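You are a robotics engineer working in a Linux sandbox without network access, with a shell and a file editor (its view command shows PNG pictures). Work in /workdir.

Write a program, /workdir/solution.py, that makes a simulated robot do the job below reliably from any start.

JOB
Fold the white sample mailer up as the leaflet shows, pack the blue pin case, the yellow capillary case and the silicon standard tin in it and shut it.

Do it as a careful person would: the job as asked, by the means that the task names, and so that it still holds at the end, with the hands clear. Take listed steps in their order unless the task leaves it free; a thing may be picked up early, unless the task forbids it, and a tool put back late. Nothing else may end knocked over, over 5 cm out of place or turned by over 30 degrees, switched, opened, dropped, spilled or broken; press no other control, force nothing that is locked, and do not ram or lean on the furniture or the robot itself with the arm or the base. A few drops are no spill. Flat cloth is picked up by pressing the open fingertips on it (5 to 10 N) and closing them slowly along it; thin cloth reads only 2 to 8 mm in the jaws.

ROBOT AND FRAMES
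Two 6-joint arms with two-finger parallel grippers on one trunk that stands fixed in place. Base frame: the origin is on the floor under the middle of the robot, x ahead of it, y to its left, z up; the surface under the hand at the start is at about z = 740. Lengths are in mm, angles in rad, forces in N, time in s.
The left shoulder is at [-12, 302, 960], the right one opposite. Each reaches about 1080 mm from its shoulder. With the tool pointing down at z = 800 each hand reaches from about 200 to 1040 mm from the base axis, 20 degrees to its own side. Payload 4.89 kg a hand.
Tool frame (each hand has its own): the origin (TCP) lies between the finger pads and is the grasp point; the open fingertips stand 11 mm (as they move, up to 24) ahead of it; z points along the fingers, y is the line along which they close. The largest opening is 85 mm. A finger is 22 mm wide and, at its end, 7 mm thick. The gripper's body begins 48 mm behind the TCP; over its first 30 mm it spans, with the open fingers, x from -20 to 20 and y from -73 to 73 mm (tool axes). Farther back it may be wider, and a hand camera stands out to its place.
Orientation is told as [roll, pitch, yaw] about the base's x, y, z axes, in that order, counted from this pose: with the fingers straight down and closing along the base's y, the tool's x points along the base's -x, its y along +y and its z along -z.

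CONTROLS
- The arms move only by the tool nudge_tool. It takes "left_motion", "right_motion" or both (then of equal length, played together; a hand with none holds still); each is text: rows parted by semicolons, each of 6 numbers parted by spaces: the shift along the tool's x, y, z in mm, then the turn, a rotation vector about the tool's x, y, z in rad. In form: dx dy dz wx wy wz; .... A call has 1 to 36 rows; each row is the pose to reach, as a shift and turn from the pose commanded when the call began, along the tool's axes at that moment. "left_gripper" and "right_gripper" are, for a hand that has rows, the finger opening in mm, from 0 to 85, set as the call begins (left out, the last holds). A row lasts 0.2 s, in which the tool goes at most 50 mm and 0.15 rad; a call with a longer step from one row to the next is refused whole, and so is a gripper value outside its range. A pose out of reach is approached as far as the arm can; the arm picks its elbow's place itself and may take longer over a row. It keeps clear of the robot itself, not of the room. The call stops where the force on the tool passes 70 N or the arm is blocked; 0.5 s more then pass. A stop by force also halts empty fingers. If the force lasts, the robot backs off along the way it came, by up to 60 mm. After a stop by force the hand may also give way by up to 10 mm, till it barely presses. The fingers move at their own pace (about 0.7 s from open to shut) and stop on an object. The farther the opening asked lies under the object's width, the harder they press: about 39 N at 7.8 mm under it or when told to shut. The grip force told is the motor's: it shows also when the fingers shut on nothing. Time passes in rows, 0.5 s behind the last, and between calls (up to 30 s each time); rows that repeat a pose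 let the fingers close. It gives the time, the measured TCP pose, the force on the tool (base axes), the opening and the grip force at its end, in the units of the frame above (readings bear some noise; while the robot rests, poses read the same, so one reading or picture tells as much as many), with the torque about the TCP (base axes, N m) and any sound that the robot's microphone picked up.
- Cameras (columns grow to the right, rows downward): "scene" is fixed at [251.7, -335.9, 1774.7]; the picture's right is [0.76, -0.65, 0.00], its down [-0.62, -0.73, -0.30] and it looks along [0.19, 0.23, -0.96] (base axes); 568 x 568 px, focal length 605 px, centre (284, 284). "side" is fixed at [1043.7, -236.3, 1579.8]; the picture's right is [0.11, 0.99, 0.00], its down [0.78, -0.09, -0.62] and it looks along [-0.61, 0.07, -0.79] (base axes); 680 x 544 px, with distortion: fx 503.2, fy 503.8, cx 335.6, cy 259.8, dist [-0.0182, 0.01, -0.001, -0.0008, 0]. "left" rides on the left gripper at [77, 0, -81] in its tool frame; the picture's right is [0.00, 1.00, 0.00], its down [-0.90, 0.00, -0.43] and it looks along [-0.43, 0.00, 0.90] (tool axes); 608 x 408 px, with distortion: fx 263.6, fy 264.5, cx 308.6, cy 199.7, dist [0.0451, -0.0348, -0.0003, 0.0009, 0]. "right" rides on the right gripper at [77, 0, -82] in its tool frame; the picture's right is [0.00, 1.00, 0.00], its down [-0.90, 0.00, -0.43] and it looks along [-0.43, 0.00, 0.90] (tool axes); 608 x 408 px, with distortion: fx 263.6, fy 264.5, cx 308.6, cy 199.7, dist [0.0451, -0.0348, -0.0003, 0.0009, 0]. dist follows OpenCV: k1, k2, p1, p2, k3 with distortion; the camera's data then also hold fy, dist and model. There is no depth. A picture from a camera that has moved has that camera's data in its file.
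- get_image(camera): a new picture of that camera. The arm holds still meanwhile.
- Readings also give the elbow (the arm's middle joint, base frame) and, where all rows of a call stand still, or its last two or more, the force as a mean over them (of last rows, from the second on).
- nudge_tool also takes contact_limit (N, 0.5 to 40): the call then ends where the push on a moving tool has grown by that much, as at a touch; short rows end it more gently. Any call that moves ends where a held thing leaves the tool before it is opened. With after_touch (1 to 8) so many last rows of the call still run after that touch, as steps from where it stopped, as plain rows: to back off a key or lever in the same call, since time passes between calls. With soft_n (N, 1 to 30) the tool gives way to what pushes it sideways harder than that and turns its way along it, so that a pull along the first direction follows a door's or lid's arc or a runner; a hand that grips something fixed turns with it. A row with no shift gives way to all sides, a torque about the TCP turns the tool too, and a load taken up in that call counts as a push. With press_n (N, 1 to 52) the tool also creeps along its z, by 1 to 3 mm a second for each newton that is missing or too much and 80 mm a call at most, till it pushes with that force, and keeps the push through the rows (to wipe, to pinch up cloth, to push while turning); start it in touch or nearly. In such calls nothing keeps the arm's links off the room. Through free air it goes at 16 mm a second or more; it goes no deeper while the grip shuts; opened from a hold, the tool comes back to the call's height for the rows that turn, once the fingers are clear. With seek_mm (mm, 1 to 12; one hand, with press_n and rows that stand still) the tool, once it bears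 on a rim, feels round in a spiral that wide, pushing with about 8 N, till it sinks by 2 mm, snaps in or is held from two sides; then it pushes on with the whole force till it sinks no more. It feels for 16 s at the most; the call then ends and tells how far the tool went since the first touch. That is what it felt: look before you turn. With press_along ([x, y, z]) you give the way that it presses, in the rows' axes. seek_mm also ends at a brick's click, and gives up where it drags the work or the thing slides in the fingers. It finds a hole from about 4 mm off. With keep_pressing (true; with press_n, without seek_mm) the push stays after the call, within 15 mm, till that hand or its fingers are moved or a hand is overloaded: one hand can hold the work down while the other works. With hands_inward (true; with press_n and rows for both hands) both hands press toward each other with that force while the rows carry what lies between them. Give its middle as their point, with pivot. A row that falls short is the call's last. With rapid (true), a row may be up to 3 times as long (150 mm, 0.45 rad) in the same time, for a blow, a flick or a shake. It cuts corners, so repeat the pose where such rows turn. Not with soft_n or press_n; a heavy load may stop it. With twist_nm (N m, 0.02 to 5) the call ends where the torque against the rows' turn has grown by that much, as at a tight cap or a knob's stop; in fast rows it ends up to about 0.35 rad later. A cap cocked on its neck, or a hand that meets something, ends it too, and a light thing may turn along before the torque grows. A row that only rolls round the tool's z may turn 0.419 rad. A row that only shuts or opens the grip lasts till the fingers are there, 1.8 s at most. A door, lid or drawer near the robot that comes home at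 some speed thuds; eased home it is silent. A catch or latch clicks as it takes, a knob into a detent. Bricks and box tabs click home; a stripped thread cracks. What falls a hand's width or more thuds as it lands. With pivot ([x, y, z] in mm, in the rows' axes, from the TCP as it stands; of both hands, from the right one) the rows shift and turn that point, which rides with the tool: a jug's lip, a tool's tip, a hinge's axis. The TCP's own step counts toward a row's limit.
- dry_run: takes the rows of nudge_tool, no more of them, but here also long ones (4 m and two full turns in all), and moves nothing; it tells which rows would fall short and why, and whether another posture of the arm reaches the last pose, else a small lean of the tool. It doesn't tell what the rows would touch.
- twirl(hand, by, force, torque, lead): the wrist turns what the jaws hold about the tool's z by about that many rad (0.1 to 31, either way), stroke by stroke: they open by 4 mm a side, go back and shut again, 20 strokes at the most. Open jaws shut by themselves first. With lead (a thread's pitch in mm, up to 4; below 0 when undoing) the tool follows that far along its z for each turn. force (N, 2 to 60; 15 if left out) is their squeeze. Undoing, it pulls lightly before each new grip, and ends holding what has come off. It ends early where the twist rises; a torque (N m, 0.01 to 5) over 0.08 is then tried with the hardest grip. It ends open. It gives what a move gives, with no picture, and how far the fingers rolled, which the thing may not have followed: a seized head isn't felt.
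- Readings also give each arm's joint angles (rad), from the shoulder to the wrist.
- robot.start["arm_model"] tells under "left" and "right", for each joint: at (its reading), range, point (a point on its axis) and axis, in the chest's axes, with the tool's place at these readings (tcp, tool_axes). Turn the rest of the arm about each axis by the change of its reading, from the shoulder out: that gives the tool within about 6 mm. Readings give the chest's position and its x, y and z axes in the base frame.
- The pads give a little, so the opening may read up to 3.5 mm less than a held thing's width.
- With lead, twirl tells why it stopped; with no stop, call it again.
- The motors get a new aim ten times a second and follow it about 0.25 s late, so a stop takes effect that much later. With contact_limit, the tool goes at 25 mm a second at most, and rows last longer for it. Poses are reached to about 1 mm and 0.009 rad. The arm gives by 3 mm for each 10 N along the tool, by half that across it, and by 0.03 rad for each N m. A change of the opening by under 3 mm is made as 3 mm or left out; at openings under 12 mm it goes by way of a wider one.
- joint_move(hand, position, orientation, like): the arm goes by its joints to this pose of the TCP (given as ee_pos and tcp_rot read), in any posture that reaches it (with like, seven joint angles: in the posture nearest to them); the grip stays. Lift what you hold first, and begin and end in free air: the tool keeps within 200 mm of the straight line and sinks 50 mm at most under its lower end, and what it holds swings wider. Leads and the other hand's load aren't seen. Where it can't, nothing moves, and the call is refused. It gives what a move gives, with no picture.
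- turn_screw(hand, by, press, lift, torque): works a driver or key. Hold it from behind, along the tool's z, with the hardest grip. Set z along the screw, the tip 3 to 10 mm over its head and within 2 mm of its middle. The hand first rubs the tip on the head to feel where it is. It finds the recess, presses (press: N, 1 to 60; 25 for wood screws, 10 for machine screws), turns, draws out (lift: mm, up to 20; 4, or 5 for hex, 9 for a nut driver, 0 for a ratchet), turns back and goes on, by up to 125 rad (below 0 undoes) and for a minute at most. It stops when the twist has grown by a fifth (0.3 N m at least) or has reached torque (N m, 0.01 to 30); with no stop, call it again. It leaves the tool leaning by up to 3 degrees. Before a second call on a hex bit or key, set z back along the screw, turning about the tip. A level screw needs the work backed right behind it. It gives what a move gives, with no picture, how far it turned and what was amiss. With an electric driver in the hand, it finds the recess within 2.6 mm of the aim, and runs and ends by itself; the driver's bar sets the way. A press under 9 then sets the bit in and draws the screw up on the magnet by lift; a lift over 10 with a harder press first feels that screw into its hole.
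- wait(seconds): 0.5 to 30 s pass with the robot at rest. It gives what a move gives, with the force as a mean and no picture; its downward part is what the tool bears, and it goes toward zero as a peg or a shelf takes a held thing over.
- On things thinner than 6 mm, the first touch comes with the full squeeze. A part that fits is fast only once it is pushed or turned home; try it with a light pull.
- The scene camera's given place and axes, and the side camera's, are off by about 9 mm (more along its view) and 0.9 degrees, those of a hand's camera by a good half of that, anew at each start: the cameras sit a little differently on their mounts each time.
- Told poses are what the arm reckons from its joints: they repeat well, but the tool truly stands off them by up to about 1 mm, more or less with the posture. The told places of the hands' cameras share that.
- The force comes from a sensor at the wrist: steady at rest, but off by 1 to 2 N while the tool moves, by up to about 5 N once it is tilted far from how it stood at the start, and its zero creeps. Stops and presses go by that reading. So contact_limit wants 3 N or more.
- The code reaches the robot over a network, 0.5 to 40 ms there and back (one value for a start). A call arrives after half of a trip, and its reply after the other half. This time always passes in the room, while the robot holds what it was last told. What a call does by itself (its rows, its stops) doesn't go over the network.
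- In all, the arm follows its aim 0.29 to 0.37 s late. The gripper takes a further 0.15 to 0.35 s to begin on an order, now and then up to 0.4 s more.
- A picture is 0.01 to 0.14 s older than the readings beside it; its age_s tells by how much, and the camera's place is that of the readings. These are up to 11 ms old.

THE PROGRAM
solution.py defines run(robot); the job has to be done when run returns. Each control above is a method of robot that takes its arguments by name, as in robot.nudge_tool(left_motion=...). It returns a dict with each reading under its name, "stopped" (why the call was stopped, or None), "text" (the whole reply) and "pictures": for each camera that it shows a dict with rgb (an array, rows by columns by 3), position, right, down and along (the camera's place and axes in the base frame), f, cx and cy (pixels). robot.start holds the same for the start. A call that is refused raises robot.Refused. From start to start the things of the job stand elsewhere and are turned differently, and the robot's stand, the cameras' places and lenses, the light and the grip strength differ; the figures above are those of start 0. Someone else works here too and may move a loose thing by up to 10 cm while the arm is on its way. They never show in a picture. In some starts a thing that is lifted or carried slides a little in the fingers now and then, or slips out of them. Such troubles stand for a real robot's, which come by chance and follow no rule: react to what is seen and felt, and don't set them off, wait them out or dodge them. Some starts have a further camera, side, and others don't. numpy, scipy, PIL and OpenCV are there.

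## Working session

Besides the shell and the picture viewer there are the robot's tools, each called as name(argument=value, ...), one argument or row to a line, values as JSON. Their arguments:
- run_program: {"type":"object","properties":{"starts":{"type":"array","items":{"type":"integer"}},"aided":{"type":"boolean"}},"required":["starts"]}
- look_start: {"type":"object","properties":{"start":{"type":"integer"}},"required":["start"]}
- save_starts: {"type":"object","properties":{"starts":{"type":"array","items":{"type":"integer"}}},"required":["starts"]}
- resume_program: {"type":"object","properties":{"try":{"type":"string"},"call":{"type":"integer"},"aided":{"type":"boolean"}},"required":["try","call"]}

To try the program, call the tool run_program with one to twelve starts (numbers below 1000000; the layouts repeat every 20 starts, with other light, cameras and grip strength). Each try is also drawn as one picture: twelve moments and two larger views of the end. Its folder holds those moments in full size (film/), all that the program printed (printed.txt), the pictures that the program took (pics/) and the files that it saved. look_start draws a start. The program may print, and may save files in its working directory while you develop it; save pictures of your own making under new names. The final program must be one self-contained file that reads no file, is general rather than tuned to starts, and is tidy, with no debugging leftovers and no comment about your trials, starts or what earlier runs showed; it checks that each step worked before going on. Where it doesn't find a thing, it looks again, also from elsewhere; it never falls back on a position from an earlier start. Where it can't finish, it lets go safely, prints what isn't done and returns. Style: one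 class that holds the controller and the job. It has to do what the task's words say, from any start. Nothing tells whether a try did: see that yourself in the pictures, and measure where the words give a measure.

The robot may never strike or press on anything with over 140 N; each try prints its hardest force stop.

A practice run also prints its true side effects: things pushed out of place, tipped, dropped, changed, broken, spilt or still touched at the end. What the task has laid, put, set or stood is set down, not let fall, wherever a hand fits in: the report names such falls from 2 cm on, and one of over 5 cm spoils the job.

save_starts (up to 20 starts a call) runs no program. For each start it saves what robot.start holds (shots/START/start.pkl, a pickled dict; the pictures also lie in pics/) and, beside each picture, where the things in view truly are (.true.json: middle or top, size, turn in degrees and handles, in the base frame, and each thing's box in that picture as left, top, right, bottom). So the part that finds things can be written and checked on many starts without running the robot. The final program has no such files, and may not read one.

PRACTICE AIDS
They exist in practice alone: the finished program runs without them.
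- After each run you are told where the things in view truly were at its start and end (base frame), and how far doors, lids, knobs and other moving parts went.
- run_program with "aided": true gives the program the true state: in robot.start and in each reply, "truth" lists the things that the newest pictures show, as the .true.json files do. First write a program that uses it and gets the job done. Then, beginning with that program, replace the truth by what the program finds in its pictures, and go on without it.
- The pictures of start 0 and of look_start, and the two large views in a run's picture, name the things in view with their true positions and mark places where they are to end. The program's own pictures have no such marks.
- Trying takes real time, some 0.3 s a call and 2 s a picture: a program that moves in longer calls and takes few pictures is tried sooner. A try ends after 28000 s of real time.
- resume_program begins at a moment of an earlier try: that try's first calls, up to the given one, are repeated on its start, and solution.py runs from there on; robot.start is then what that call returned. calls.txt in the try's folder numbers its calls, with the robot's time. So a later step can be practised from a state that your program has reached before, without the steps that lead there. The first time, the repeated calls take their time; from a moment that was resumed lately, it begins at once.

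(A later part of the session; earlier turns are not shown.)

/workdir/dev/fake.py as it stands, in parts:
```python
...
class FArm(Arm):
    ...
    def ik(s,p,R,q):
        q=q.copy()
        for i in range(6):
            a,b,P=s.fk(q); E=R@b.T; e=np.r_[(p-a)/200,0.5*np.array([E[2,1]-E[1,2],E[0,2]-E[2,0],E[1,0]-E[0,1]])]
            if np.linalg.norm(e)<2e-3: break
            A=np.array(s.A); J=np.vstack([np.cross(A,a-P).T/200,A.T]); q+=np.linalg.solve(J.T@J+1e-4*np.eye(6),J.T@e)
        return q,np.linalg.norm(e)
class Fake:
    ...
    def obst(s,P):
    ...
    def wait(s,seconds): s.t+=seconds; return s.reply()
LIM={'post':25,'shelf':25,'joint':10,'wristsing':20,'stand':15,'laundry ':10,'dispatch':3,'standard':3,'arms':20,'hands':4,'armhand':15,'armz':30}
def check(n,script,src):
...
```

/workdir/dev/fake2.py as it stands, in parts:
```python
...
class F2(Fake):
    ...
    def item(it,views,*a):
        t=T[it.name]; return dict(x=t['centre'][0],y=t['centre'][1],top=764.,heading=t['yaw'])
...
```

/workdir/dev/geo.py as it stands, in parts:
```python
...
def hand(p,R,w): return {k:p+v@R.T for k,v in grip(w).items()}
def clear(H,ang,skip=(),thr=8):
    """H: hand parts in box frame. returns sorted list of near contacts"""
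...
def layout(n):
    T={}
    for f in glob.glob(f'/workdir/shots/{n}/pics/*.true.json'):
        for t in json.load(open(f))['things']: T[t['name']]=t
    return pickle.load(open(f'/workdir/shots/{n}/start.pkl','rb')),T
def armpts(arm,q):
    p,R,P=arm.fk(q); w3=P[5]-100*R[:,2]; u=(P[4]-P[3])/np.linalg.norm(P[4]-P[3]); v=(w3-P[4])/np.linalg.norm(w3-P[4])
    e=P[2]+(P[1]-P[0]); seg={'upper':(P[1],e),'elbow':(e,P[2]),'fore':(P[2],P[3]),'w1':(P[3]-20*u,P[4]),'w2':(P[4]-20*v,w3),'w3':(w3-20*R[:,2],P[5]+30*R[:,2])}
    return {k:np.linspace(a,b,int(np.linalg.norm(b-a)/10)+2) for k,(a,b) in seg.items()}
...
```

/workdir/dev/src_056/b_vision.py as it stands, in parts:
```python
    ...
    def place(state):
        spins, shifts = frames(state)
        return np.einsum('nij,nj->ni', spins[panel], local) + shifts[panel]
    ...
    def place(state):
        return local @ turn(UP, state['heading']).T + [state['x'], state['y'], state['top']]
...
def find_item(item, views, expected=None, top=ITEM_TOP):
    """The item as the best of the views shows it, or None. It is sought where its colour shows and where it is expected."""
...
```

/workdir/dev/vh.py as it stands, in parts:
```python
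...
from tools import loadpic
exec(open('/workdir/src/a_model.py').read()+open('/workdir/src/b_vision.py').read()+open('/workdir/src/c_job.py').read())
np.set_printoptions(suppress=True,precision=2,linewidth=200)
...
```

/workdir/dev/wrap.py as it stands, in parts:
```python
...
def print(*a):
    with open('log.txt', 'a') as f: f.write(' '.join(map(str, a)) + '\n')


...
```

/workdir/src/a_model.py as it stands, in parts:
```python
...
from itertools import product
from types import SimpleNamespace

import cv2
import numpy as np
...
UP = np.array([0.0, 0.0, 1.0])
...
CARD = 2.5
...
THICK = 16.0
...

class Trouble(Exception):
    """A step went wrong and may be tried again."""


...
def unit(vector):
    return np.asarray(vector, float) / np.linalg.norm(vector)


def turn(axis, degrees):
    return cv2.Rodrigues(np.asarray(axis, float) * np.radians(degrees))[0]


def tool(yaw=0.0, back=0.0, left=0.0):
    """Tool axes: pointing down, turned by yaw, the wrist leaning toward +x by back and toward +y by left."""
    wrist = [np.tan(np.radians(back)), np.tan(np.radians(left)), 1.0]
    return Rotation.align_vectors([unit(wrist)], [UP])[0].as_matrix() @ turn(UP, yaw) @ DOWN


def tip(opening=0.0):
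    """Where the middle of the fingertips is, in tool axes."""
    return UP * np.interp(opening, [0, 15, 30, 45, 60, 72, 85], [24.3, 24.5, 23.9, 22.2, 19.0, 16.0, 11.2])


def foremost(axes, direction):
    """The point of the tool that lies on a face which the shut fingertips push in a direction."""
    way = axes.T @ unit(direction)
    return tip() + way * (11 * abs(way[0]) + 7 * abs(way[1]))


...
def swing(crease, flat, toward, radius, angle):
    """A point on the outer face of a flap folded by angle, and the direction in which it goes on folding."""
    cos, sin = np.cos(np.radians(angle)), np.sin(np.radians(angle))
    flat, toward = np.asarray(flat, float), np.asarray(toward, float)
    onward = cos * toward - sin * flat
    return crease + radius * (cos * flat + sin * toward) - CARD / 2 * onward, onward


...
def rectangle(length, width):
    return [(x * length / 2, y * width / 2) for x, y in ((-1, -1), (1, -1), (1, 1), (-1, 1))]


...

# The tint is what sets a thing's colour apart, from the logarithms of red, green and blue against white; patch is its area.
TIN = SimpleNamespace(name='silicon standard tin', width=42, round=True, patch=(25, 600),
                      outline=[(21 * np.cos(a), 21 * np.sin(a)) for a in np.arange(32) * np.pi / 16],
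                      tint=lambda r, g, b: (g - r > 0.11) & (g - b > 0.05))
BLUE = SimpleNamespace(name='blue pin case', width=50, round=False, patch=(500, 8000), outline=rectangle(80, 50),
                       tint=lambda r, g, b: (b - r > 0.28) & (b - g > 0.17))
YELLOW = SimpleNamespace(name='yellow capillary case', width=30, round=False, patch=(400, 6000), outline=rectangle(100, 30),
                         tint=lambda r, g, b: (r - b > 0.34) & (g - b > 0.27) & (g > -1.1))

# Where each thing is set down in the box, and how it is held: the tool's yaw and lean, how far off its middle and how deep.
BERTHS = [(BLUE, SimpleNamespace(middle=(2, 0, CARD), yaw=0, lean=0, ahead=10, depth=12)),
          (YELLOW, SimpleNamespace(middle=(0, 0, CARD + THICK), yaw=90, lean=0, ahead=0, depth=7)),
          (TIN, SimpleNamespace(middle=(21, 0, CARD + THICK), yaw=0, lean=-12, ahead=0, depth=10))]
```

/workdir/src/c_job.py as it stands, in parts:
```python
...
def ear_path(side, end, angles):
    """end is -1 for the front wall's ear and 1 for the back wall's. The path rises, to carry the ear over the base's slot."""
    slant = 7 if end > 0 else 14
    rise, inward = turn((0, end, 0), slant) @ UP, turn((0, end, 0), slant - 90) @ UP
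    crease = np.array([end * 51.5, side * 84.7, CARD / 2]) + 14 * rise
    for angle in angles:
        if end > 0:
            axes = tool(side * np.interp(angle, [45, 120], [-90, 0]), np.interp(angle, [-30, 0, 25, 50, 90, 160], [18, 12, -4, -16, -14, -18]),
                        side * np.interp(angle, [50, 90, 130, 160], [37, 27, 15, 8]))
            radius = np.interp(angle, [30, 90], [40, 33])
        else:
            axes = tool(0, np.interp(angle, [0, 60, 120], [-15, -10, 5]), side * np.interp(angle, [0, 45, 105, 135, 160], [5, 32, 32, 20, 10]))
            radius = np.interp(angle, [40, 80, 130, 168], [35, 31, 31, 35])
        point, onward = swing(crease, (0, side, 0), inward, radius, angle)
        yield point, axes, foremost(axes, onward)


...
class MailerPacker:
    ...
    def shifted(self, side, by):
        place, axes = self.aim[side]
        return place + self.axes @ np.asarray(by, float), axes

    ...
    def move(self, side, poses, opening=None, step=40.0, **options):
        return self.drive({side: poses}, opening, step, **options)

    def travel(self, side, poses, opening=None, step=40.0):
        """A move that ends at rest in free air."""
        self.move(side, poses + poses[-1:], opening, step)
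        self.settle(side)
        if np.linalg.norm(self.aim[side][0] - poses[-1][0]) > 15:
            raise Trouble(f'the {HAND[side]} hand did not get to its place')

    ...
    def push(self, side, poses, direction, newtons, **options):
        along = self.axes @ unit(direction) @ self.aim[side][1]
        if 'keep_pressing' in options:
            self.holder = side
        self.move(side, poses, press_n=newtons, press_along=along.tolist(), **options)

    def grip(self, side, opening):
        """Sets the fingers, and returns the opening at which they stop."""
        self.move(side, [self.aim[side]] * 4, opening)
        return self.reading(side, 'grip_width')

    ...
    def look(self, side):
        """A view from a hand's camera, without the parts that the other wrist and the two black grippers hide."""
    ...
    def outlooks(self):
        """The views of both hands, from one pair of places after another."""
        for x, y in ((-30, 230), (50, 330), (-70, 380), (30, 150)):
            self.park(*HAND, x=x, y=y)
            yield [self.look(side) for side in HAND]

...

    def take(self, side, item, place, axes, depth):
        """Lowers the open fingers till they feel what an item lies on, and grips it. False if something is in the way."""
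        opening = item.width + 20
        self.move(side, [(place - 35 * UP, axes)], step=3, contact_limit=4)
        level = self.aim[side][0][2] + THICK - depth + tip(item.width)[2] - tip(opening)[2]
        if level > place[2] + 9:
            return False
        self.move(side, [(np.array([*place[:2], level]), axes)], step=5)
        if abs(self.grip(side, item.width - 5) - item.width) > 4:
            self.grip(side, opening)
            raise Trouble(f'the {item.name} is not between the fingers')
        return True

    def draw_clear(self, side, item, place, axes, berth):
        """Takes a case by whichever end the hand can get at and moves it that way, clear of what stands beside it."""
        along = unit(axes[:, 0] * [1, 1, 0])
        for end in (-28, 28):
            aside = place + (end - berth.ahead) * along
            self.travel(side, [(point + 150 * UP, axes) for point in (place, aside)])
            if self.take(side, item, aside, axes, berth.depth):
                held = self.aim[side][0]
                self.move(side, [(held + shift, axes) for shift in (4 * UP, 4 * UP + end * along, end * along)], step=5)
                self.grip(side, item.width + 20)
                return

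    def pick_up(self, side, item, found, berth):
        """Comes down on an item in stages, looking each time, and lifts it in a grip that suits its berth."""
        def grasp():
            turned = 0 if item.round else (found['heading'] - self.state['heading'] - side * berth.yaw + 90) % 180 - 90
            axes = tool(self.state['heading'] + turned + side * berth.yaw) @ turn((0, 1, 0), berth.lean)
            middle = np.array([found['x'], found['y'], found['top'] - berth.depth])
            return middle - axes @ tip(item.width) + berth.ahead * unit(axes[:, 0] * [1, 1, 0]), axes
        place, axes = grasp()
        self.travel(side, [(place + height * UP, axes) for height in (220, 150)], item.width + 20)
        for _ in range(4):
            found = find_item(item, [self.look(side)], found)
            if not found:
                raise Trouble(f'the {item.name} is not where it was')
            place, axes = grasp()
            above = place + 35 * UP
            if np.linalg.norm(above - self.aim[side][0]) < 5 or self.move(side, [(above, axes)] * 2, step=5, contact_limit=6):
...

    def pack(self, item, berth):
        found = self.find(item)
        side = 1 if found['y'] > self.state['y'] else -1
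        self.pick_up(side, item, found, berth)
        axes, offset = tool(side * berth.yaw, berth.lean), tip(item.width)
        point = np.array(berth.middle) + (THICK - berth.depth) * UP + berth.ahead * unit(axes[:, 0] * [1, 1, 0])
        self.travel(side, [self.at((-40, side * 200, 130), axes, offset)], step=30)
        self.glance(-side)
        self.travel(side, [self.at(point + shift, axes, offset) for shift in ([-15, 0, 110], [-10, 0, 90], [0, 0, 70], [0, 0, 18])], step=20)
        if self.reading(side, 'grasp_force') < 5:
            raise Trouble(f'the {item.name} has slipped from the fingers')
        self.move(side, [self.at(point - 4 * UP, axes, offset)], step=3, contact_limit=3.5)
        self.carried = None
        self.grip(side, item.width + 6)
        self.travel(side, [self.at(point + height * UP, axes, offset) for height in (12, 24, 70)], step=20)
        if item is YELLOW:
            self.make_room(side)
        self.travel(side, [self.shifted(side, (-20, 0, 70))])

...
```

```bash
cd /workdir; cat > /tmp/e1.py <<'E'
import sys; sys.path.insert(0,'/workdir/dev')
from fake import *
src=''.join(open('/workdir/src/'+f).read() for f in ('a_model.py','b_vision.py','c_job.py'))
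g={}; exec(src,g); tool,swing,foremost,turn,UP=[g[k] for k in ('tool','swing','foremost','turn','UP')]
f=Fake(19); arm=f.arm['right']; side=-1
def ev(angle,yaw,back,left,place=(460,70,-9),walls=(75,83,90),lids=(-8,0,10)):
    end=1; slant=7
    rise,inward=turn((0,end,0),slant)@UP,turn((0,end,0),slant-90)@UP
    crease=np.array([end*51.5,side*84.7,1.25])+14*rise
    axes=tool(side*yaw,back,side*left); point,onward=swing(crease,(0,side,0),inward,np.interp(angle,[30,90],[40,33]),angle)
    p=point-axes@foremost(axes,onward)
    S=turn(UP,place[2]); q=np.radians([7,34,117,146,51,-76.])
    for _ in range(3): q,e=arm.ik(np.array([*place[:2],740])+S@p,S@axes,q)
    A=armpts(arm,q); H=hand(p,axes,0)
    c=min([x for w in walls for l in lids for x in clear(H,dict(back=w,lid=l,front=83,beR=max(angle,0)),skip=[('pad','beR')],thr=25)] or [(25,'','')])
    return A['fore'][-1].round(), round(min(f.obst(A['fore']).values())), c, np.degrees(q).round()[2]
if __name__=='__main__':
  for angle,backs in ((-30,(18,24,30)),(0,(12,20,26)),(25,(-4,4,12)),(50,(-16,))):
    for back in backs:
        for left in (37,32,27):
            print(angle,back,left,*ev(angle,np.interp(angle,[45,120],[-90,0]),back,left))
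E
python3 /tmp/e1.py
```

```text
-30 18 37 [ 484. -357.  967.] 61 (np.float64(-0.4), 'body', 'wingR') 117.0
-30 18 32 [ 496. -342.  980.] 75 (np.float64(-1.2), 'body', 'wingR') 114.0
-30 18 27 [ 507. -325.  992.] 91 (np.float64(-1.2), 'body', 'wingR') 112.0
-30 24 37 [ 508. -356.  973.] 65 (np.float64(2.7), 'pad', 'table') 113.0
-30 24 32 [ 521. -340.  985.] 81 (np.float64(3.4), 'pad', 'table') 110.0
-30 24 27 [ 533. -324.  996.] 98 (np.float64(1.3), 'body', 'wingR') 108.0
-30 30 37 [ 534. -354.  977.] 73 (np.float64(2.4), 'pad', 'table') 108.0
-30 30 32 [ 547. -338.  988.] 90 (np.float64(3.0), 'pad', 'table') 106.0
-30 30 27 [ 560. -322.  998.] 109 (np.float64(3.6), 'pad', 'table') 103.0
0 12 37 [ 438. -364.  963.] 78 (np.float64(-1.2), 'link', 'beR') 124.0
0 12 32 [ 448. -349.  977.] 85 (np.float64(-1.2), 'body', 'wingR') 122.0
0 12 27 [ 459. -332.  989.] 95 (np.float64(-1.2), 'body', 'wingR') 120.0
0 20 37 [ 467. -364.  973.] 70 (np.float64(-1.2), 'link', 'beR') 120.0
0 20 32 [ 479. -349.  985.] 81 (np.float64(-1.2), 'body', 'wingR') 117.0
0 20 27 [ 491. -332.  997.] 94 (np.float64(-1.2), 'body', 'wingR') 115.0
0 26 37 [ 492. -363.  978.] 70 (np.float64(-1.2), 'link', 'beR') 116.0
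0 26 32 [ 505. -347.  990.] 83 (np.float64(-1.2), 'body', 'wingR') 113.0
0 26 27 [ 517. -331. 1000.] 97 (np.float64(-1.2), 'link', 'beR') 110.0
25 -4 37 [ 375. -359.  939.] 123 (np.float64(-1.2), 'link', 'beR') 134.0
25 -4 32 [ 383. -343.  953.] 123 (np.float64(-1.2), 'link', 'beR') 132.0
25 -4 27 [ 391. -326.  967.] 126 (np.float64(-1.2), 'body', 'wingR') 130.0
25 4 37 [ 397. -362.  952.] 106 (np.float64(-1.2), 'link', 'beR') 131.0
25 4 32 [ 407. -347.  967.] 107 (np.float64(-1.2), 'body', 'wingR') 129.0
25 4 27 [ 416. -330.  980.] 112 (np.float64(-1.2), 'body', 'wingR') 127.0
25 12 37 [ 424. -364.  964.] 90 (np.float64(-1.2), 'link', 'beR') 127.0
25 12 32 [ 435. -348.  978.] 94 (np.float64(-1.2), 'body', 'wingR') 124.0
25 12 27 [ 445. -332.  991.] 102 (np.float64(-1.2), 'link', 'beR') 122.0
50 -16 37 [ 338. -342.  916.] 152 (np.float64(-1.0), 'link', 'beR') 138.0
50 -16 32 [ 343. -326.  930.] 158 (np.float64(-1.1), 'link', 'beR') 137.0
50 -16 27 [ 350. -308.  943.] 160 (np.float64(-1.2), 'link', 'beR') 136.0
```

```bash
cd /workdir; cat > /tmp/e2.py <<'E'
import sys; sys.path.insert(0,'/tmp')
from e1 import *
def wing(angle,back,left,w,l):
    end=1; slant=7
    rise,inward=turn((0,end,0),slant)@UP,turn((0,end,0),slant-90)@UP
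    crease=np.array([end*51.5,side*84.7,1.25])+14*rise
    axes=tool(side*np.interp(angle,[45,120],[-90,0]),back,side*left); point,onward=swing(crease,(0,side,0),inward,np.interp(angle,[30,90],[40,33]),angle)
    p=point-axes@foremost(axes,onward); H=hand(p,axes,0)
    for wa in range(0,60,3):
        c=[x for x in clear(H,dict(back=w,lid=l,front=83,beR=max(angle,0),wingR=wa),thr=25) if x[2] in('wingR','lid')]
        if not c or c[0][0]>0: return '%d/%.0f'%(wa,c[0][0] if c else 25)
    return 'X'
for name,B,L in (('old',([-30,0,25,50],[18,12,-4,-16]),([0,50],[37,37])),('new',([-30,0,25,50],[25,17,-4,-16]),([0,25],[32,37])),('new2',([-30,0,25,50],[26,14,-4,-16]),([-30,0,25],[31,34,37]))):
    print(name)
    for a in np.linspace(-30,160,16)[:7]:
        b,l=np.interp(a,*B),np.interp(a,*L)
        print('  %.0f %.0f %.0f'%(a,b,l),ev(a,np.interp(a,[45,120],[-90,0]),b,l,walls=(83,),lids=(0,))[:2],[wing(a,b,l,w,li) for w,li in ((72,0),(78,-3),(83,0),(90,5))])
E
python3 /tmp/e2.py; grep -h -E "OBS" runs/061*/log.txt | grep -v "Ear\|Wal\|Lid" | grep "Bac=[6-9]" | sed 's/.*Fro/Fro/' | awk '{print $2}' | sort | uniq -c
```

```text
old
  -30 18 37 (array([ 484., -357.,  967.]), 61) ['3/0', '0/9', '0/20', '0/25']
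  -17 15 37 (array([ 464., -362.,  966.]), 65) ['6/0', '0/1', '0/11', '0/25']
  -5 13 37 (array([ 445., -364.,  964.]), 74) ['0/0', '0/1', '0/1', '0/18']
  8 7 37 (array([ 416., -364.,  956.]), 91) ['0/1', '3/1', '0/0', '0/1']
  21 -1 37 (array([ 385., -361.,  944.]), 115) ['0/21', '0/11', '0/2', '0/1']
  33 -8 37 (array([ 361., -355.,  932.]), 136) ['0/25', '0/25', '0/16', '3/1']
  46 -14 37 (array([ 343., -346.,  920.]), 153) ['0/25', '0/25', '0/25', '0/10']
new
  -30 25 32 (array([ 525., -340.,  986.]), 82) ['0/8', '0/11', '0/15', '0/20']
  -17 22 32 (array([ 501., -346.,  985.]), 78) ['6/2', '0/8', '0/16', '0/21']
  -5 18 32 (array([ 476., -349.,  983.]), 79) ['0/0', '12/2', '0/7', '0/20']
  8 10 34 (array([ 434., -354.,  971.]), 88) ['18/0', '3/0', '12/0', '0/5']
  21 -0 36 (array([ 388., -358.,  947.]), 113) ['0/20', '0/10', '3/1', '6/1']
  33 -8 37 (array([ 361., -355.,  932.]), 136) ['0/25', '0/25', '0/16', '3/1']
  46 -14 37 (array([ 343., -346.,  920.]), 153) ['0/25', '0/25', '0/25', '0/10']
new2
  -30 26 31 (array([ 532., -336.,  989.]), 87) ['0/6', '0/10', '0/12', '0/20']
  -17 21 32 (array([ 497., -347.,  984.]), 77) ['0/0', '0/7', '0/16', '0/21']
  -5 16 34 (array([ 463., -354.,  977.]), 77) ['0/0', '9/0', '0/2', '0/22']
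  8 8 35 (array([ 424., -358.,  964.]), 90) ['12/1', '6/1', '0/0', '0/2']
  21 -1 36 (array([ 386., -359.,  946.]), 114) ['0/21', '0/11', '0/1', '3/1']
  33 -8 37 (array([ 361., -355.,  932.]), 136) ['0/25', '0/25', '0/16', '3/1']
  46 -14 37 (array([ 343., -346.,  920.]), 153) ['0/25', '0/25', '0/25', '0/10']
      3 Bac=82
      5 Bac=83
      4 Bac=84
```

```bash
cd /workdir; python3 - <<'E'
import sys,re,glob; sys.path.insert(0,'dev')
from geo import *
N={'blue p':'blue pin case','yellow':'yellow capillary case','silico':'silicon standard tin'}
for d in sorted(glob.glob('runs/0[4-6]*')):
    try: L=open(d+'/log.txt').read()
    except: continue
    n=int(d.split('start')[1])%20; T=layout(n)[1]; seen=set()
    for m in re.finditer(r'item (blue p|yellow|silico) .*\(\[(\S+), (\S+), (\S+)\], (\S+), (\S+)\)',L):
        if m[1] in seen: continue
        seen.add(m[1]); c=np.array([float(m[i]) for i in (2,3,4)]); t=T[N[m[1]]]
        if np.linalg.norm(c-t['centre'])>4: print(d,m[1],c,m[5],m[6],'was',t['centre'],t['yaw'])
print(T['dispatch board'],T['standards board'])
E
```

```text
runs/044_start4 yellow [ 413. -332.  756.] 116.0 0 was [412.0, -327.0, 756.0] 118.0
runs/061_start127 silico [517. 210. 756.] -75.0 0 was [500.0, 213.0, 756.0] -65.0
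{'name': 'dispatch board', 'centre': [377.0, -264.0, 744.0], 'size': [140.0, 170.0, 8.0], 'yaw': 143.0, 'tilt': 0, 'foot_top_z': [740.0, 748.0], 'box': [-47, -15, 1, 99]} {'name': 'standards board', 'centre': [512.0, 362.0, 744.0], 'size': [110.0, 100.0, 8.0], 'yaw': 157.0, 'tilt': 0, 'foot_top_z': [740.0, 748.0], 'box': [345, 47, 456, 161]}
```

```bash
cd /workdir; cp -r src dev/src_061; python3 - <<'E'
p='src/c_job.py'; s=open(p).read()
a=s.index("    def take(self"); b=s.index("    def pack(self")
new='''    def take(self, side, item, place, axes, depth):
        """Lowers the open fingers till they feel what an item lies on, and grips it. False if something is in the way."""
        opening = item.width + 20
        self.move(side, [(place - 35 * UP, axes)], step=3, contact_limit=4)
        lowest = self.aim[side][0][2] + tip(item.width)[2] - tip(opening)[2]
        if lowest > place[2] + depth - 4:
            return False
        level = np.clip(place[2] + 4, lowest + 1, lowest + THICK - depth)
        self.move(side, [(np.array([*place[:2], level]), axes)], step=5)
        if abs(self.grip(side, item.width - 5) - item.width) > 4:
            self.grip(side, opening)
            raise Trouble(f'the {item.name} is not between the fingers')
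        return True

    def shuffle(self, side, found, across):
        """Drags an item to and fro under the fingertips, which shoves its neighbours off, and leaves it nearer the mailer."""
        axes, along = tool(side * 45), np.cross(across, UP)
        top = np.array([found['x'], found['y'], found['top']]) - axes @ tip()
        self.travel(side, [self.shifted(side, 100 * UP)])
        self.travel(side, [(top + height * UP, axes) for height in (150, 40)], 0)
        if self.move(side, [(top - 8 * UP, axes)], step=3, contact_limit=4) and self.aim[side][0][2] < top[2] + 8:
            self.push(side, [self.aim[side]] * 6, -UP, 8)
            shifts = 22 * across, -22 * across, 0 * across, 20 * along * np.sign(along @ (self.origin - top))
            self.push(side, [(self.aim[side][0] + shift, axes) for shift in shifts], -UP, 8, step=4)

    def pick_up(self, side, item, found, berth):
        """Comes down on an item in stages, looking each time, and lifts it. The hand's camera is kept on the inner side."""
        def grasp():
            yaw = self.state['heading'] if item.round else (found['heading'] - side * 40 + 90) % 180 - 90 + side * 40
            axes = tool(yaw) @ turn((0, 1, 0), berth.lean)
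            middle = np.array([found['x'], found['y'], found['top'] - berth.depth])
            return middle - axes @ tip(item.width) + berth.ahead * unit(axes[:, 0] * [1, 1, 0]), axes
        place, axes = grasp()
        self.travel(side, [(place + height * UP, axes) for height in (220, 150)], item.width + 20)
        for _ in range(4):
            found = find_item(item, [self.look(side)], found)
            if not found:
                raise Trouble(f'the {item.name} is not where it was')
            place, axes = grasp()
            above = place + 35 * UP
            if np.linalg.norm(above - self.aim[side][0]) < 5 or self.move(side, [(above, axes)] * 2, step=5, contact_limit=6):
                break
        if not self.take(side, item, place, axes, berth.depth):
            self.shuffle(side, found, axes[:, 1])
            raise Trouble(f'something was in the way to the {item.name}')
        self.carried = side, self.aim[side]
        self.travel(side, [self.shifted(side, height * UP) for height in (10, 160)], step=25)

'''
s=s[:a]+new+s[b:]
s=s.replace("""np.interp(angle, [-30, 0, 25, 50, 90, 160], [18, 12, -4, -16, -14, -18]),
                        side * np.interp(angle, [50, 90, 130, 160], [37, 27, 15, 8]))""","""np.interp(angle, [-30, 0, 25, 50, 90, 160], [26, 14, -4, -16, -14, -18]),
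                        side * np.interp(angle, [-30, 25, 50, 90, 130, 160], [31, 37, 37, 27, 15, 8]))""")
s=s.replace("((-30, 230), (50, 330), (-70, 380), (30, 150))","((-30, 230), (50, 330), (130, 230), (-70, 380), (30, 150))")
open(p,'w').write(s)
E
python3 dev/fake2.py
```

```text
0(463 -155 -32) t=613 slide[440   0   0] front_wall hands 3 @54
1(427 -56 11) t=608 slide[440   0   0] pack blue post 24 r@404 | pack blue shelf 23 r@409
2(476 -45 16) t=609 slide[430   0   0] pack blue post 3 r@409 | pack blue shelf 2 r@409
3(375 -70 1) t=609 slide[440   0   0] 
4(388 11 -8) t=606 slide[440   0   0] front_wall hands 3 @51 | pack blue joint 6 r2@409
5(476 -92 0) t=608 slide[440   0   0] front_wall hands 3 @52
6(375 -4 4) t=609 slide[410  10  -3] ears -1 joint 10 r2@181
7(360 -43 14) t=606 slide[400 -30   6] ears -1 joint 8 r2@182 | ears 1 joint 10 l2@219
8(379 -33 -7) t=606 slide[440   0   0] front_wall hands 3 @50 | pack yell joint 9 r2@444
9(478 29 7) t=606 slide[440   0   0] 
10(415 96 17) t=608 slide[430  20   0] 
11(372 21 4) t=609 slide[440   0   0] pack blue joint 8 r2@409
12(466 17 0) t=609 slide[440  20   0] front_wall hands 3 @51
13(406 83 -50) t=612 slide[440 -10   0] back_wall laundry  4 l@116 | ears 1 laundry  7 l@208
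14(479 -8 2) t=608 slide[440   0   0] 
15(376 8 32) t=611 slide[440  20   0] ears 1 laundry  7 l@206 | pack blue stand 5 r@412 | pack sili joint 9 l2@490
16(403 65 18) t=605 slide[420 -10   0] 
17(441 76 -23) t=607 slide[440  10   0] front_wall hands 3 @51
18(441 -66 -29) t=612 slide[440   0   0] front_wall hands 3 @53
19(366 82 -27) t=606 slide[440  70   0] raise_front_wall arms 11 upperw3@11 | front_wall arms 11 upperw3@45 | front_wall hands 3 @51 | ears -1 post 22 rarm@169 | ears 1 joint 8 l2@221 | pack blue joint 10 r2@410
```

```bash
cd /workdir; sed -i 's/\[26, 14, -4, -16, -14, -18\]/[22, 14, -4, -16, -14, -18]/' src/c_job.py; sed -i "s/'laundry ':10/'laundry ':20/" dev/fake.py; python3 dev/fake2.py "[9,10,11,13,15,17,18,19]"; cp src/c_job.py /tmp/c_new.py; cp dev/src_061/c_job.py src/c_job.py; echo OLD; python3 dev/fake2.py "[13,15]"; cp /tmp/c_new.py src/c_job.py; python3 dev/build.py dev ck=061_start130:238 watch=shuffle,take "stop=fold_wing 1"; grep -n "^==" runs/061_start130/log.txt | tail -8
```

```text
9(478 29 7) t=606 slide[440   0   0] 
10(415 96 17) t=608 slide[430  20   0] 
11(372 21 4) t=609 slide[440   0   0] pack blue joint 8 r2@409
13(406 83 -50) t=612 slide[440 -10   0] back_wall laundry  4 l@116 | ears 1 laundry  13 l@208
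15(376 8 32) t=611 slide[440  20   0] ears 1 laundry  13 l@205 | pack blue stand 5 r@412 | pack sili joint 9 l2@490
17(441 76 -23) t=607 slide[440  10   0] front_wall hands 3 @51
18(441 -66 -29) t=611 slide[440   0   0] front_wall hands 3 @53
19(366 82 -27) t=607 slide[440  70   0] raise_front_wall arms 11 upperw3@11 | front_wall arms 11 upperw3@45 | front_wall hands 3 @51 | ears -1 post 22 rarm@169 | ears 1 joint 8 l2@221 | pack blue joint 10 r2@410
OLD
13(406 83 -50) t=612 slide[440 -10   0] back_wall laundry  4 l@116 | ears 1 laundry  15 l@208
15(376 8 32) t=611 slide[440  20   0] ears -1 post 21 rarm@169 | ears 1 laundry  15 l@206 | pack blue stand 5 r@412 | pack sili joint 9 l2@490
built 1366
60:== fold_side_wall 1 c196 t502
68:== open_lid c224 t568
74:== pack blue pin case c238 t606
86:== pack blue pin case c258 t677
98:== pack blue pin case c278 t740
110:== pack blue pin case c298 t803
122:== pack blue pin case c318 t866
134:== pack blue pin case c338 t928
```

resume_program(
  try="061_start130",
  call=238,
  aided=true,
)

```text
start 130: the program ran to its end; ended at 897 s after 150 calls; force stops 0; side effects: none; picture: runs/062_start130/film.png
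truly, at the start (base frame, mm): white sample mailer middle [415.0, 96.0, 741.0], turned -73.0 degrees; blue pin case middle [552.0, -273.0, 756.0], turned -80.0 degrees; white sample mailer inside top [419.0, 97.0, 743.0], turned -73.0 degrees; yellow capillary case middle [473.0, -287.0, 756.0], turned -80.0 degrees; silicon standard tin middle [475.0, 379.0, 756.0], turned 92.0 degrees; white sample mailer tuck flap middle [654.0, 169.0, 741.0], turned to -0.0 degrees (shut 90.0, open 0.0); white sample mailer left lid wing middle [547.0, 243.0, 741.0], turned to 0.0 degrees (shut 90.0, open 0.0); white sample mailer lid middle [577.0, 145.0, 741.0], turned to -0.0 degrees (shut 90.0, open 0.0); dispatch board middle [507.0, -281.0, 744.0], turned -80.0 degrees; laundry basket middle [805.0, 380.0, 785.0], turned 180.0 degrees; blue lab t-shirt middle [827.0, 388.0, 788.0], its own corners (two of the hem, then the upper outer ends) [[819.0, 482.0, 748.0], [847.0, 378.0, 746.0], [698.0, 468.0, 756.0], [887.0, 458.0, 745.0]], the middle of its top edge [795.0, 277.0, 748.0], 12% lying open; white sample mailer right inner wall middle [472.0, -92.0, 741.0], turned to -0.0 degrees (shut 90.0, open 0.0); white sample mailer left back ear middle [464.0, 224.0, 741.0], turned to 0.0 degrees (shut 90.0, open 0.0); white sample mailer right lid wing middle [606.0, 48.0, 741.0], turned to 0.0 degrees (shut 90.0, open 0.0); white sample mailer back wall middle [497.0, 121.0, 741.0], turned to -0.0 degrees (shut 90.0, open 0.0); mailer leaflet middle [816.0, -29.0, 873.0], turned -91.0 degrees
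truly, at the end (base frame, mm): white sample mailer middle [424.0, 20.0, 741.0], turned -88.0 degrees; blue pin case middle [551.0, -272.0, 756.0], turned -78.0 degrees; white sample mailer inside top [428.0, 20.0, 743.0], turned -88.0 degrees; yellow capillary case middle [503.0, -291.0, 756.0], turned -84.0 degrees; silicon standard tin middle [475.0, 379.0, 756.0], turned 92.0 degrees; white sample mailer left lid wing middle [492.0, 124.0, 855.0], turned to 0.2 degrees (shut 90.0, open 0.0); white sample mailer right lid wing middle [499.0, -79.0, 855.0], turned to -1.5 degrees (shut 90.0, open 0.0); white sample mailer left wall top middle [421.0, 105.0, 809.0], turned to 93.4 degrees (shut 90.0, open 0.0); white sample mailer right wall top middle [426.0, -65.0, 809.0], turned to 93.6 degrees (shut 90.0, open 0.0); white sample mailer tuck flap middle [528.0, 23.0, 929.0], turned to -1.5 degrees (shut 90.0, open 0.0); white sample mailer left outer wall middle [421.0, 109.0, 776.0], turned to 89.6 degrees (shut 90.0, open 0.0); white sample mailer right outer wall middle [426.0, -68.0, 776.0], turned to 89.6 degrees (shut 90.0, open 0.0); white sample mailer left front ear middle [393.0, 104.0, 774.0], turned to 89.5 degrees (shut 90.0, open 0.0); white sample mailer left inner wall middle [421.0, 101.0, 776.0], turned to 86.0 degrees (shut 90.0, open 0.0); white sample mailer right front ear middle [398.0, -66.0, 774.0], turned to 89.5 degrees (shut 90.0, open 0.0); white sample mailer right inner wall middle [426.0, -61.0, 776.0], turned to 85.8 degrees (shut 90.0, open 0.0)
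truly, parts that move: white sample mailer tuck flap turns from 90 (shut) to 0 (open) degrees: -0 at the start, -4.4 to -0 on the way, -1.5 at the end; white sample mailer left lid wing turns from 90 (shut) to 0 (open) degrees: 0 at the start, 0 to 0.2 on the way, 0.2 at the end; white sample mailer lid turns from 90 (shut) to 0 (open) degrees: -0 at the start, -48.8 to 1.2 on the way, -22.3 at the end; white sample mailer right inner wall turns from 90 (shut) to 0 (open) degrees: -0 at the start, -0 to 109.5 on the way, 85.8 at the end; white sample mailer left back ear turns from 90 (shut) to 0 (open) degrees: 0 at the start, -14.7 to 154.4 on the way, 89.5 at the end; white sample mailer right lid wing turns from 90 (shut) to 0 (open) degrees: 0 at the start, -1.7 to 1.4 on the way, -1.5 at the end; white sample mailer back wall turns from 90 (shut) to 0 (open) degrees: -0 at the start, -0 to 143.2 on the way, 89.1 at the end; white sample mailer left outer wall turns from 90 (shut) to 0 (open) degrees: -0 at the start, -0.1 to 90.4 on the way, 89.6 at the end
```

```bash
cd /workdir; cut -c1-170 runs/062_start130/log.txt | head -60
```

```text
== pack blue pin case c238 t606
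  item blue p c240 t606 [ 554.3 -274.9  756.8   99.8] a0.91 ([552.0, -273.0, 756.0], -80.0, 0)
  item blue p c242 t610 [ 551.6 -273.7  761.6  100.5] a0.92 ([552.0, -273.0, 756.0], -80.0, 0)
     pick_up r c243 F [-1. -0.  0.] tip [ 117. -286.   50.] w71 
  item blue p c244 t616 [ 552.  -274.1  761.3  100.3] a0.92 ([552.0, -273.0, 756.0], -80.0, 0)
     take r c246 F [ 0. -0.  1.] tip [ 117. -287.   23.] w71 Bac=89 lRid=93 rbEar=90 rfEar=90 rWal=90 rRid=94 rLin=86 x=424 y=20 heading=2
     shuffle r c248 F [-1. -0. -0.] tip [ 116. -287.  123.] w71 Lid=-22 lRid=93 rbEar=90 rfEar=90 rWal=90 rRid=94 rLin=86 x=424 y=20 heading=2
     shuffle r c250 F [-0. -0.  0.] tip [ 118. -298.   61.] w0 lRid=93 rbEar=90 rfEar=90 rWal=90 rRid=94 rLin=86 x=424 y=20 heading=2
     shuffle r c252 F [-0. -0.  0.] tip [ 119. -298.   24.] w0 lRid=93 rbEar=90 rfEar=90 rWal=90 rRid=94 rLin=86 x=424 y=20 heading=2
     shuffle r c254 F [-2. -1.  9.] tip [ 119. -298.   24.] w0 lRid=93 rbEar=90 rfEar=90 rWal=90 rRid=94 rLin=86 x=424 y=20 heading=2
     shuffle r c256 F [-2. -7. 11.] tip [ 117. -279.   24.] w0 Bac=89 lRid=93 rbEar=90 rfEar=90 rWal=90 rRid=94 rLin=86 x=424 y=20 heading=2
Trying again: something was in the way to the blue pin case.
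     withdraw r c257 F [-0. -0. -0.] tip [ 116. -277.  173.] w0 
  OBS c260 t644 a0.66 424 19 2 Fro=90 Bac=90 Lid=-24 
  item blue p c262 t652 [ 556.4 -281.2  756.4  100.3] a0.72 ([552.0, -272.0, 756.0], -80.0, 0)
== pack blue pin case c263 t655
  item blue p c265 t655 [ 553.9 -274.3  757.5   99.9] a0.90 ([552.0, -272.0, 756.0], -80.0, 0)
  item blue p c267 t659 [ 551.9 -273.4  762.   100.6] a0.92 ([552.0, -272.0, 756.0], -80.0, 0)
     pick_up r c268 F [-1. -0.  0.] tip [ 117. -288.   50.] w70 
  item blue p c269 t665 [ 552.3 -273.9  761.6  100.6] a0.92 ([552.0, -272.0, 756.0], -80.0, 0)
     take r c271 F [-0.  0.  1.] tip [ 116. -287.   24.] w70 Bac=89 lRid=93 rbEar=90 rfEar=90 rWal=90 rRid=94 rLin=86 x=424 y=20 heading=2
     shuffle r c273 F [-0.  0.  0.] tip [ 116. -288.  124.] w70 Lid=-22 lRid=93 rbEar=90 rfEar=90 rWal=90 rRid=94 rLin=86 x=424 y=20 heading=2
     shuffle r c275 F [-0.  0.  0.] tip [ 119. -297.   61.] w0 lRid=93 rbEar=90 rfEar=90 rWal=90 rRid=94 rLin=86 x=424 y=20 heading=2
     shuffle r c277 F [-0. -0.  2.] tip [ 119. -298.   23.] w0 lRid=93 rbEar=90 rfEar=90 rWal=90 rRid=94 rLin=86 x=424 y=20 heading=2
     shuffle r c279 F [-2. -1.  9.] tip [ 119. -298.   23.] w0 lRid=93 rbEar=90 rfEar=90 rWal=90 rRid=94 rLin=86 x=424 y=20 heading=2
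     shuffle r c281 F [-0. -4.  6.] tip [ 117. -279.   24.] w0 Bac=89 Lid=-22 lRid=93 rbEar=90 rfEar=90 rWal=90 rRid=94 rLin=86 x=424 y=20 heading=2
Trying again: something was in the way to the blue pin case.
     withdraw r c282 F [-1. -0. -0.] tip [ 116. -277.  173.] w0 
  OBS c285 t692 a0.65 423 19 2 Fro=90 Bac=90 Lid=-24 
  item blue p c287 t700 [ 556.1 -281.   756.7  100.8] a0.79 ([552.0, -272.0, 756.0], -79.0, 0)
== pack blue pin case c288 t703
  item blue p c290 t703 [ 553.8 -274.3  757.   100. ] a0.91 ([552.0, -272.0, 756.0], -79.0, 0)
  item blue p c292 t707 [ 551.6 -273.6  762.   101.1] a0.91 ([552.0, -272.0, 756.0], -79.0, 0)
     pick_up r c293 F [-0.  0.  1.] tip [ 117. -287.   50.] w70 
  item blue p c294 t713 [ 551.9 -273.6  761.6  100.9] a0.91 ([552.0, -272.0, 756.0], -79.0, 0)
     take r c296 F [-1.  0.  2.] tip [ 118. -287.   24.] w71 Bac=89 lRid=93 rbEar=90 rfEar=90 rWal=90 rRid=94 rLin=86 x=424 y=20 heading=2
     shuffle r c298 F [-0.  0.  0.] tip [ 117. -287.  123.] w70 Lid=-22 lRid=93 rbEar=90 rfEar=90 rWal=90 rRid=94 rLin=86 x=424 y=20 heading=2
     shuffle r c300 F [-0.  0.  0.] tip [ 119. -297.   62.] w0 lRid=93 rbEar=90 rfEar=90 rWal=90 rRid=94 rLin=86 x=424 y=20 heading=2
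     shuffle r c302 F [-0.  0.  1.] tip [ 119. -296.   23.] w0 lRid=93 rbEar=90 rfEar=90 rWal=90 rRid=94 rLin=86 x=424 y=20 heading=2
     shuffle r c304 F [-2. -0.  8.] tip [ 119. -296.   23.] w0 lRid=93 rbEar=90 rfEar=90 rWal=90 rRid=94 rLin=86 x=424 y=20 heading=2
     shuffle r c306 F [-0. -4.  6.] tip [ 117. -278.   24.] w0 Bac=89 Lid=-22 lRid=93 rbEar=90 rfEar=90 rWal=90 rRid=94 rLin=86 x=424 y=20 heading=2
Trying again: something was in the way to the blue pin case.
     withdraw r c307 F [-0. -0.  0.] tip [ 115. -277.  174.] w0 
  OBS c310 t741 a0.65 424 19 2 Fro=90 Bac=90 Lid=-25 
  item blue p c312 t749 [ 556.9 -281.   755.8  100.9] a0.76 ([552.0, -272.0, 756.0], -79.0, 0)
== pack blue pin case c313 t752
  item blue p c315 t752 [ 554.4 -274.3  756.6   99.9] a0.91 ([552.0, -272.0, 756.0], -79.0, 0)
  item blue p c317 t756 [ 552.  -273.4  761.8  100.9] a0.91 ([552.0, -272.0, 756.0], -79.0, 0)
     pick_up r c318 F [-1.  0.  1.] tip [ 118. -287.   49.] w70 
  item blue p c319 t761 [ 552.2 -273.4  761.5  100.9] a0.91 ([552.0, -272.0, 756.0], -79.0, 0)
     take r c321 F [0. 1. 2.] tip [ 118. -287.   24.] w70 Bac=89 lRid=93 rbEar=90 rfEar=90 rWal=90 rRid=94 rLin=86 x=424 y=20 heading=2
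     shuffle r c323 F [-0. -0. -0.] tip [ 117. -287.  124.] w70 Lid=-22 lRid=93 rbEar=90 rfEar=90 rWal=90 rRid=94 rLin=86 x=424 y=20 heading=2
     shuffle r c325 F [-1.  0. -0.] tip [ 119. -297.   62.] w0 lRid=93 rbEar=90 rfEar=90 rWal=90 rRid=94 rLin=86 x=424 y=20 heading=2
     shuffle r c327 F [-1. -0.  1.] tip [ 119. -297.   24.] w0 lRid=93 rbEar=90 rfEar=90 rWal=90 rRid=94 rLin=86 x=424 y=20 heading=2
     shuffle r c329 F [-2. -0.  8.] tip [ 119. -297.   24.] w0 lRid=93 rbEar=90 rfEar=90 rWal=90 rRid=94 rLin=86 x=424 y=20 heading=2
     shuffle r c331 F [-1. -5.  8.] tip [ 117. -278.   24.] w0 Bac=89 Lid=-22 lRid=93 rbEar=90 rfEar=90 rWal=90 rRid=94 rLin=86 x=424 y=20 heading=2
Trying again: something was in the way to the blue pin case.
     withdraw r c332 F [-1.  0. -0.] tip [ 115. -277.  173.] w0 
  OBS c335 t789 a0.65 423 19 2 Fro=90 Bac=90 Lid=-25 
  item blue p c337 t797 [ 556.5 -280.7  756.4  101.6] a0.76 ([552.0, -272.0, 756.0], -78.0, 0)
```

```bash
cd /workdir; python3 - <<'E'
p='src/a_model.py'; s=open(p).read()
a=s.index("# The tint is what")
s=s[:a]+'''# The tint is what sets a thing's colour apart, from the logarithms of red, green and blue against white; patch is its area.
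# The first of its grips is the one for packing, the others serve to free it when it is hemmed in.
TIN = SimpleNamespace(name='silicon standard tin', round=True, patch=(25, 600),
                      outline=[(21 * np.cos(a), 21 * np.sin(a)) for a in np.arange(32) * np.pi / 16],
                      tint=lambda r, g, b: (g - r > 0.11) & (g - b > 0.05),
                      grips=[Grip(42, 10, lean=-12), Grip(42, 10, turned=90)])
BLUE = SimpleNamespace(name='blue pin case', round=False, patch=(500, 8000), outline=rectangle(80, 50),
                       tint=lambda r, g, b: (b - r > 0.28) & (b - g > 0.17),
                       grips=[Grip(50, 12, ahead=10), Grip(80, 12, turned=90), Grip(50, 12, ahead=28), Grip(50, 12, ahead=-28)])
YELLOW = SimpleNamespace(name='yellow capillary case', round=False, patch=(400, 6000), outline=rectangle(100, 30),
                         tint=lambda r, g, b: (r - b > 0.34) & (g - b > 0.27) & (g > -1.1),
                         grips=[Grip(30, 7), Grip(30, 12, ahead=32), Grip(30, 12, ahead=-32)])

# Where the middle of each thing's underside is set down in the box, and how the thing is turned there.
BERTHS = [(BLUE, (2, 0, CARD), 0), (YELLOW, (0, 0, CARD + THICK), 90), (TIN, (21, 0, CARD + THICK), 0)]
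'''
s=s.replace('''class Trouble(Exception):''','''class Grip(NamedTuple):
    """How a thing is held: across which width, how far under its top, how far off its middle, and the tool's turn and lean."""
    width: float
    depth: float
    ahead: float = 0
    turned: float = 0
    lean: float = 0

    def pose(self, top, yaw):
        axes = tool(yaw, self.lean)
        return top - self.depth * UP + self.ahead * tool(yaw)[:, 0] - axes @ tip(self.width), axes


class Trouble(Exception):''').replace("from types import SimpleNamespace\n","from types import SimpleNamespace\nfrom typing import NamedTuple\n")
open(p,'w').write(s)
E
python3 - <<'E'
import numpy as np
g={}; exec(open('/workdir/src/a_model.py').read(),g); tool,turn=g['tool'],g['turn']
print(np.round(tool(0)@turn((0,1,0),-12),3)); print(np.round(tool(0,-12),3))
print(np.round(tool(30)@turn((0,1,0),-12),3)); print(np.round(turn(g['UP'],30)@tool(0,-12),3))
E
grep -n "berth\|item.width" /workdir/src/*.py /workdir/dev/wrap.py /workdir/dev/fake2.py /workdir/dev/item*.py | cut -c1-170
```

```text
[[-0.978  0.     0.208]
 [ 0.     1.     0.   ]
 [-0.208  0.    -0.978]]
[[-0.978  0.     0.208]
 [ 0.     1.     0.   ]
 [-0.208  0.    -0.978]]
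[[-0.847 -0.5    0.18 ]
 [-0.489  0.866  0.104]
 [-0.208  0.    -0.978]]
[[-0.847 -0.5    0.18 ]
 [-0.489  0.866  0.104]
 [-0.208  0.    -0.978]]
/workdir/src/c_job.py:539:        opening = item.width + 20
/workdir/src/c_job.py:541:        lowest = self.aim[side][0][2] + tip(item.width)[2] - tip(opening)[2]
/workdir/src/c_job.py:546:        if abs(self.grip(side, item.width - 5) - item.width) > 4:
/workdir/src/c_job.py:562:    def pick_up(self, side, item, found, berth):
/workdir/src/c_job.py:566:            axes = tool(yaw) @ turn((0, 1, 0), berth.lean)
/workdir/src/c_job.py:567:            middle = np.array([found['x'], found['y'], found['top'] - berth.depth])
/workdir/src/c_job.py:568:            return middle - axes @ tip(item.width) + berth.ahead * unit(axes[:, 0] * [1, 1, 0]), axes
/workdir/src/c_job.py:570:        self.travel(side, [(place + height * UP, axes) for height in (220, 150)], item.width + 20)
/workdir/src/c_job.py:579:        if not self.take(side, item, place, axes, berth.depth):
/workdir/src/c_job.py:585:    def pack(self, item, berth):
/workdir/src/c_job.py:588:        self.pick_up(side, item, found, berth)
/workdir/src/c_job.py:589:        axes, offset = tool(side * berth.yaw, berth.lean), tip(item.width)
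/workdir/src/c_job.py:590:        point = np.array(berth.middle) + (THICK - berth.depth) * UP + berth.ahead * unit(axes[:, 0] * [1, 1, 0])
/workdir/src/c_job.py:598:        self.grip(side, item.width + 6)
/workdir/src/c_job.py:611:    def is_packed(self, item, berth):
/workdir/src/c_job.py:615:            x, y, top = self.origin + self.axes @ berth.middle + THICK * UP
/workdir/src/c_job.py:616:            found = find_item(item, [self.look(side)], {'x': x, 'y': y, 'heading': self.state['heading'] + berth.yaw}, top)
/workdir/src/c_job.py:722:        for item, berth in BERTHS:
/workdir/src/c_job.py:723:            self.achieve(partial(self.pack, item, berth), partial(self.is_packed, item, berth), {})
```

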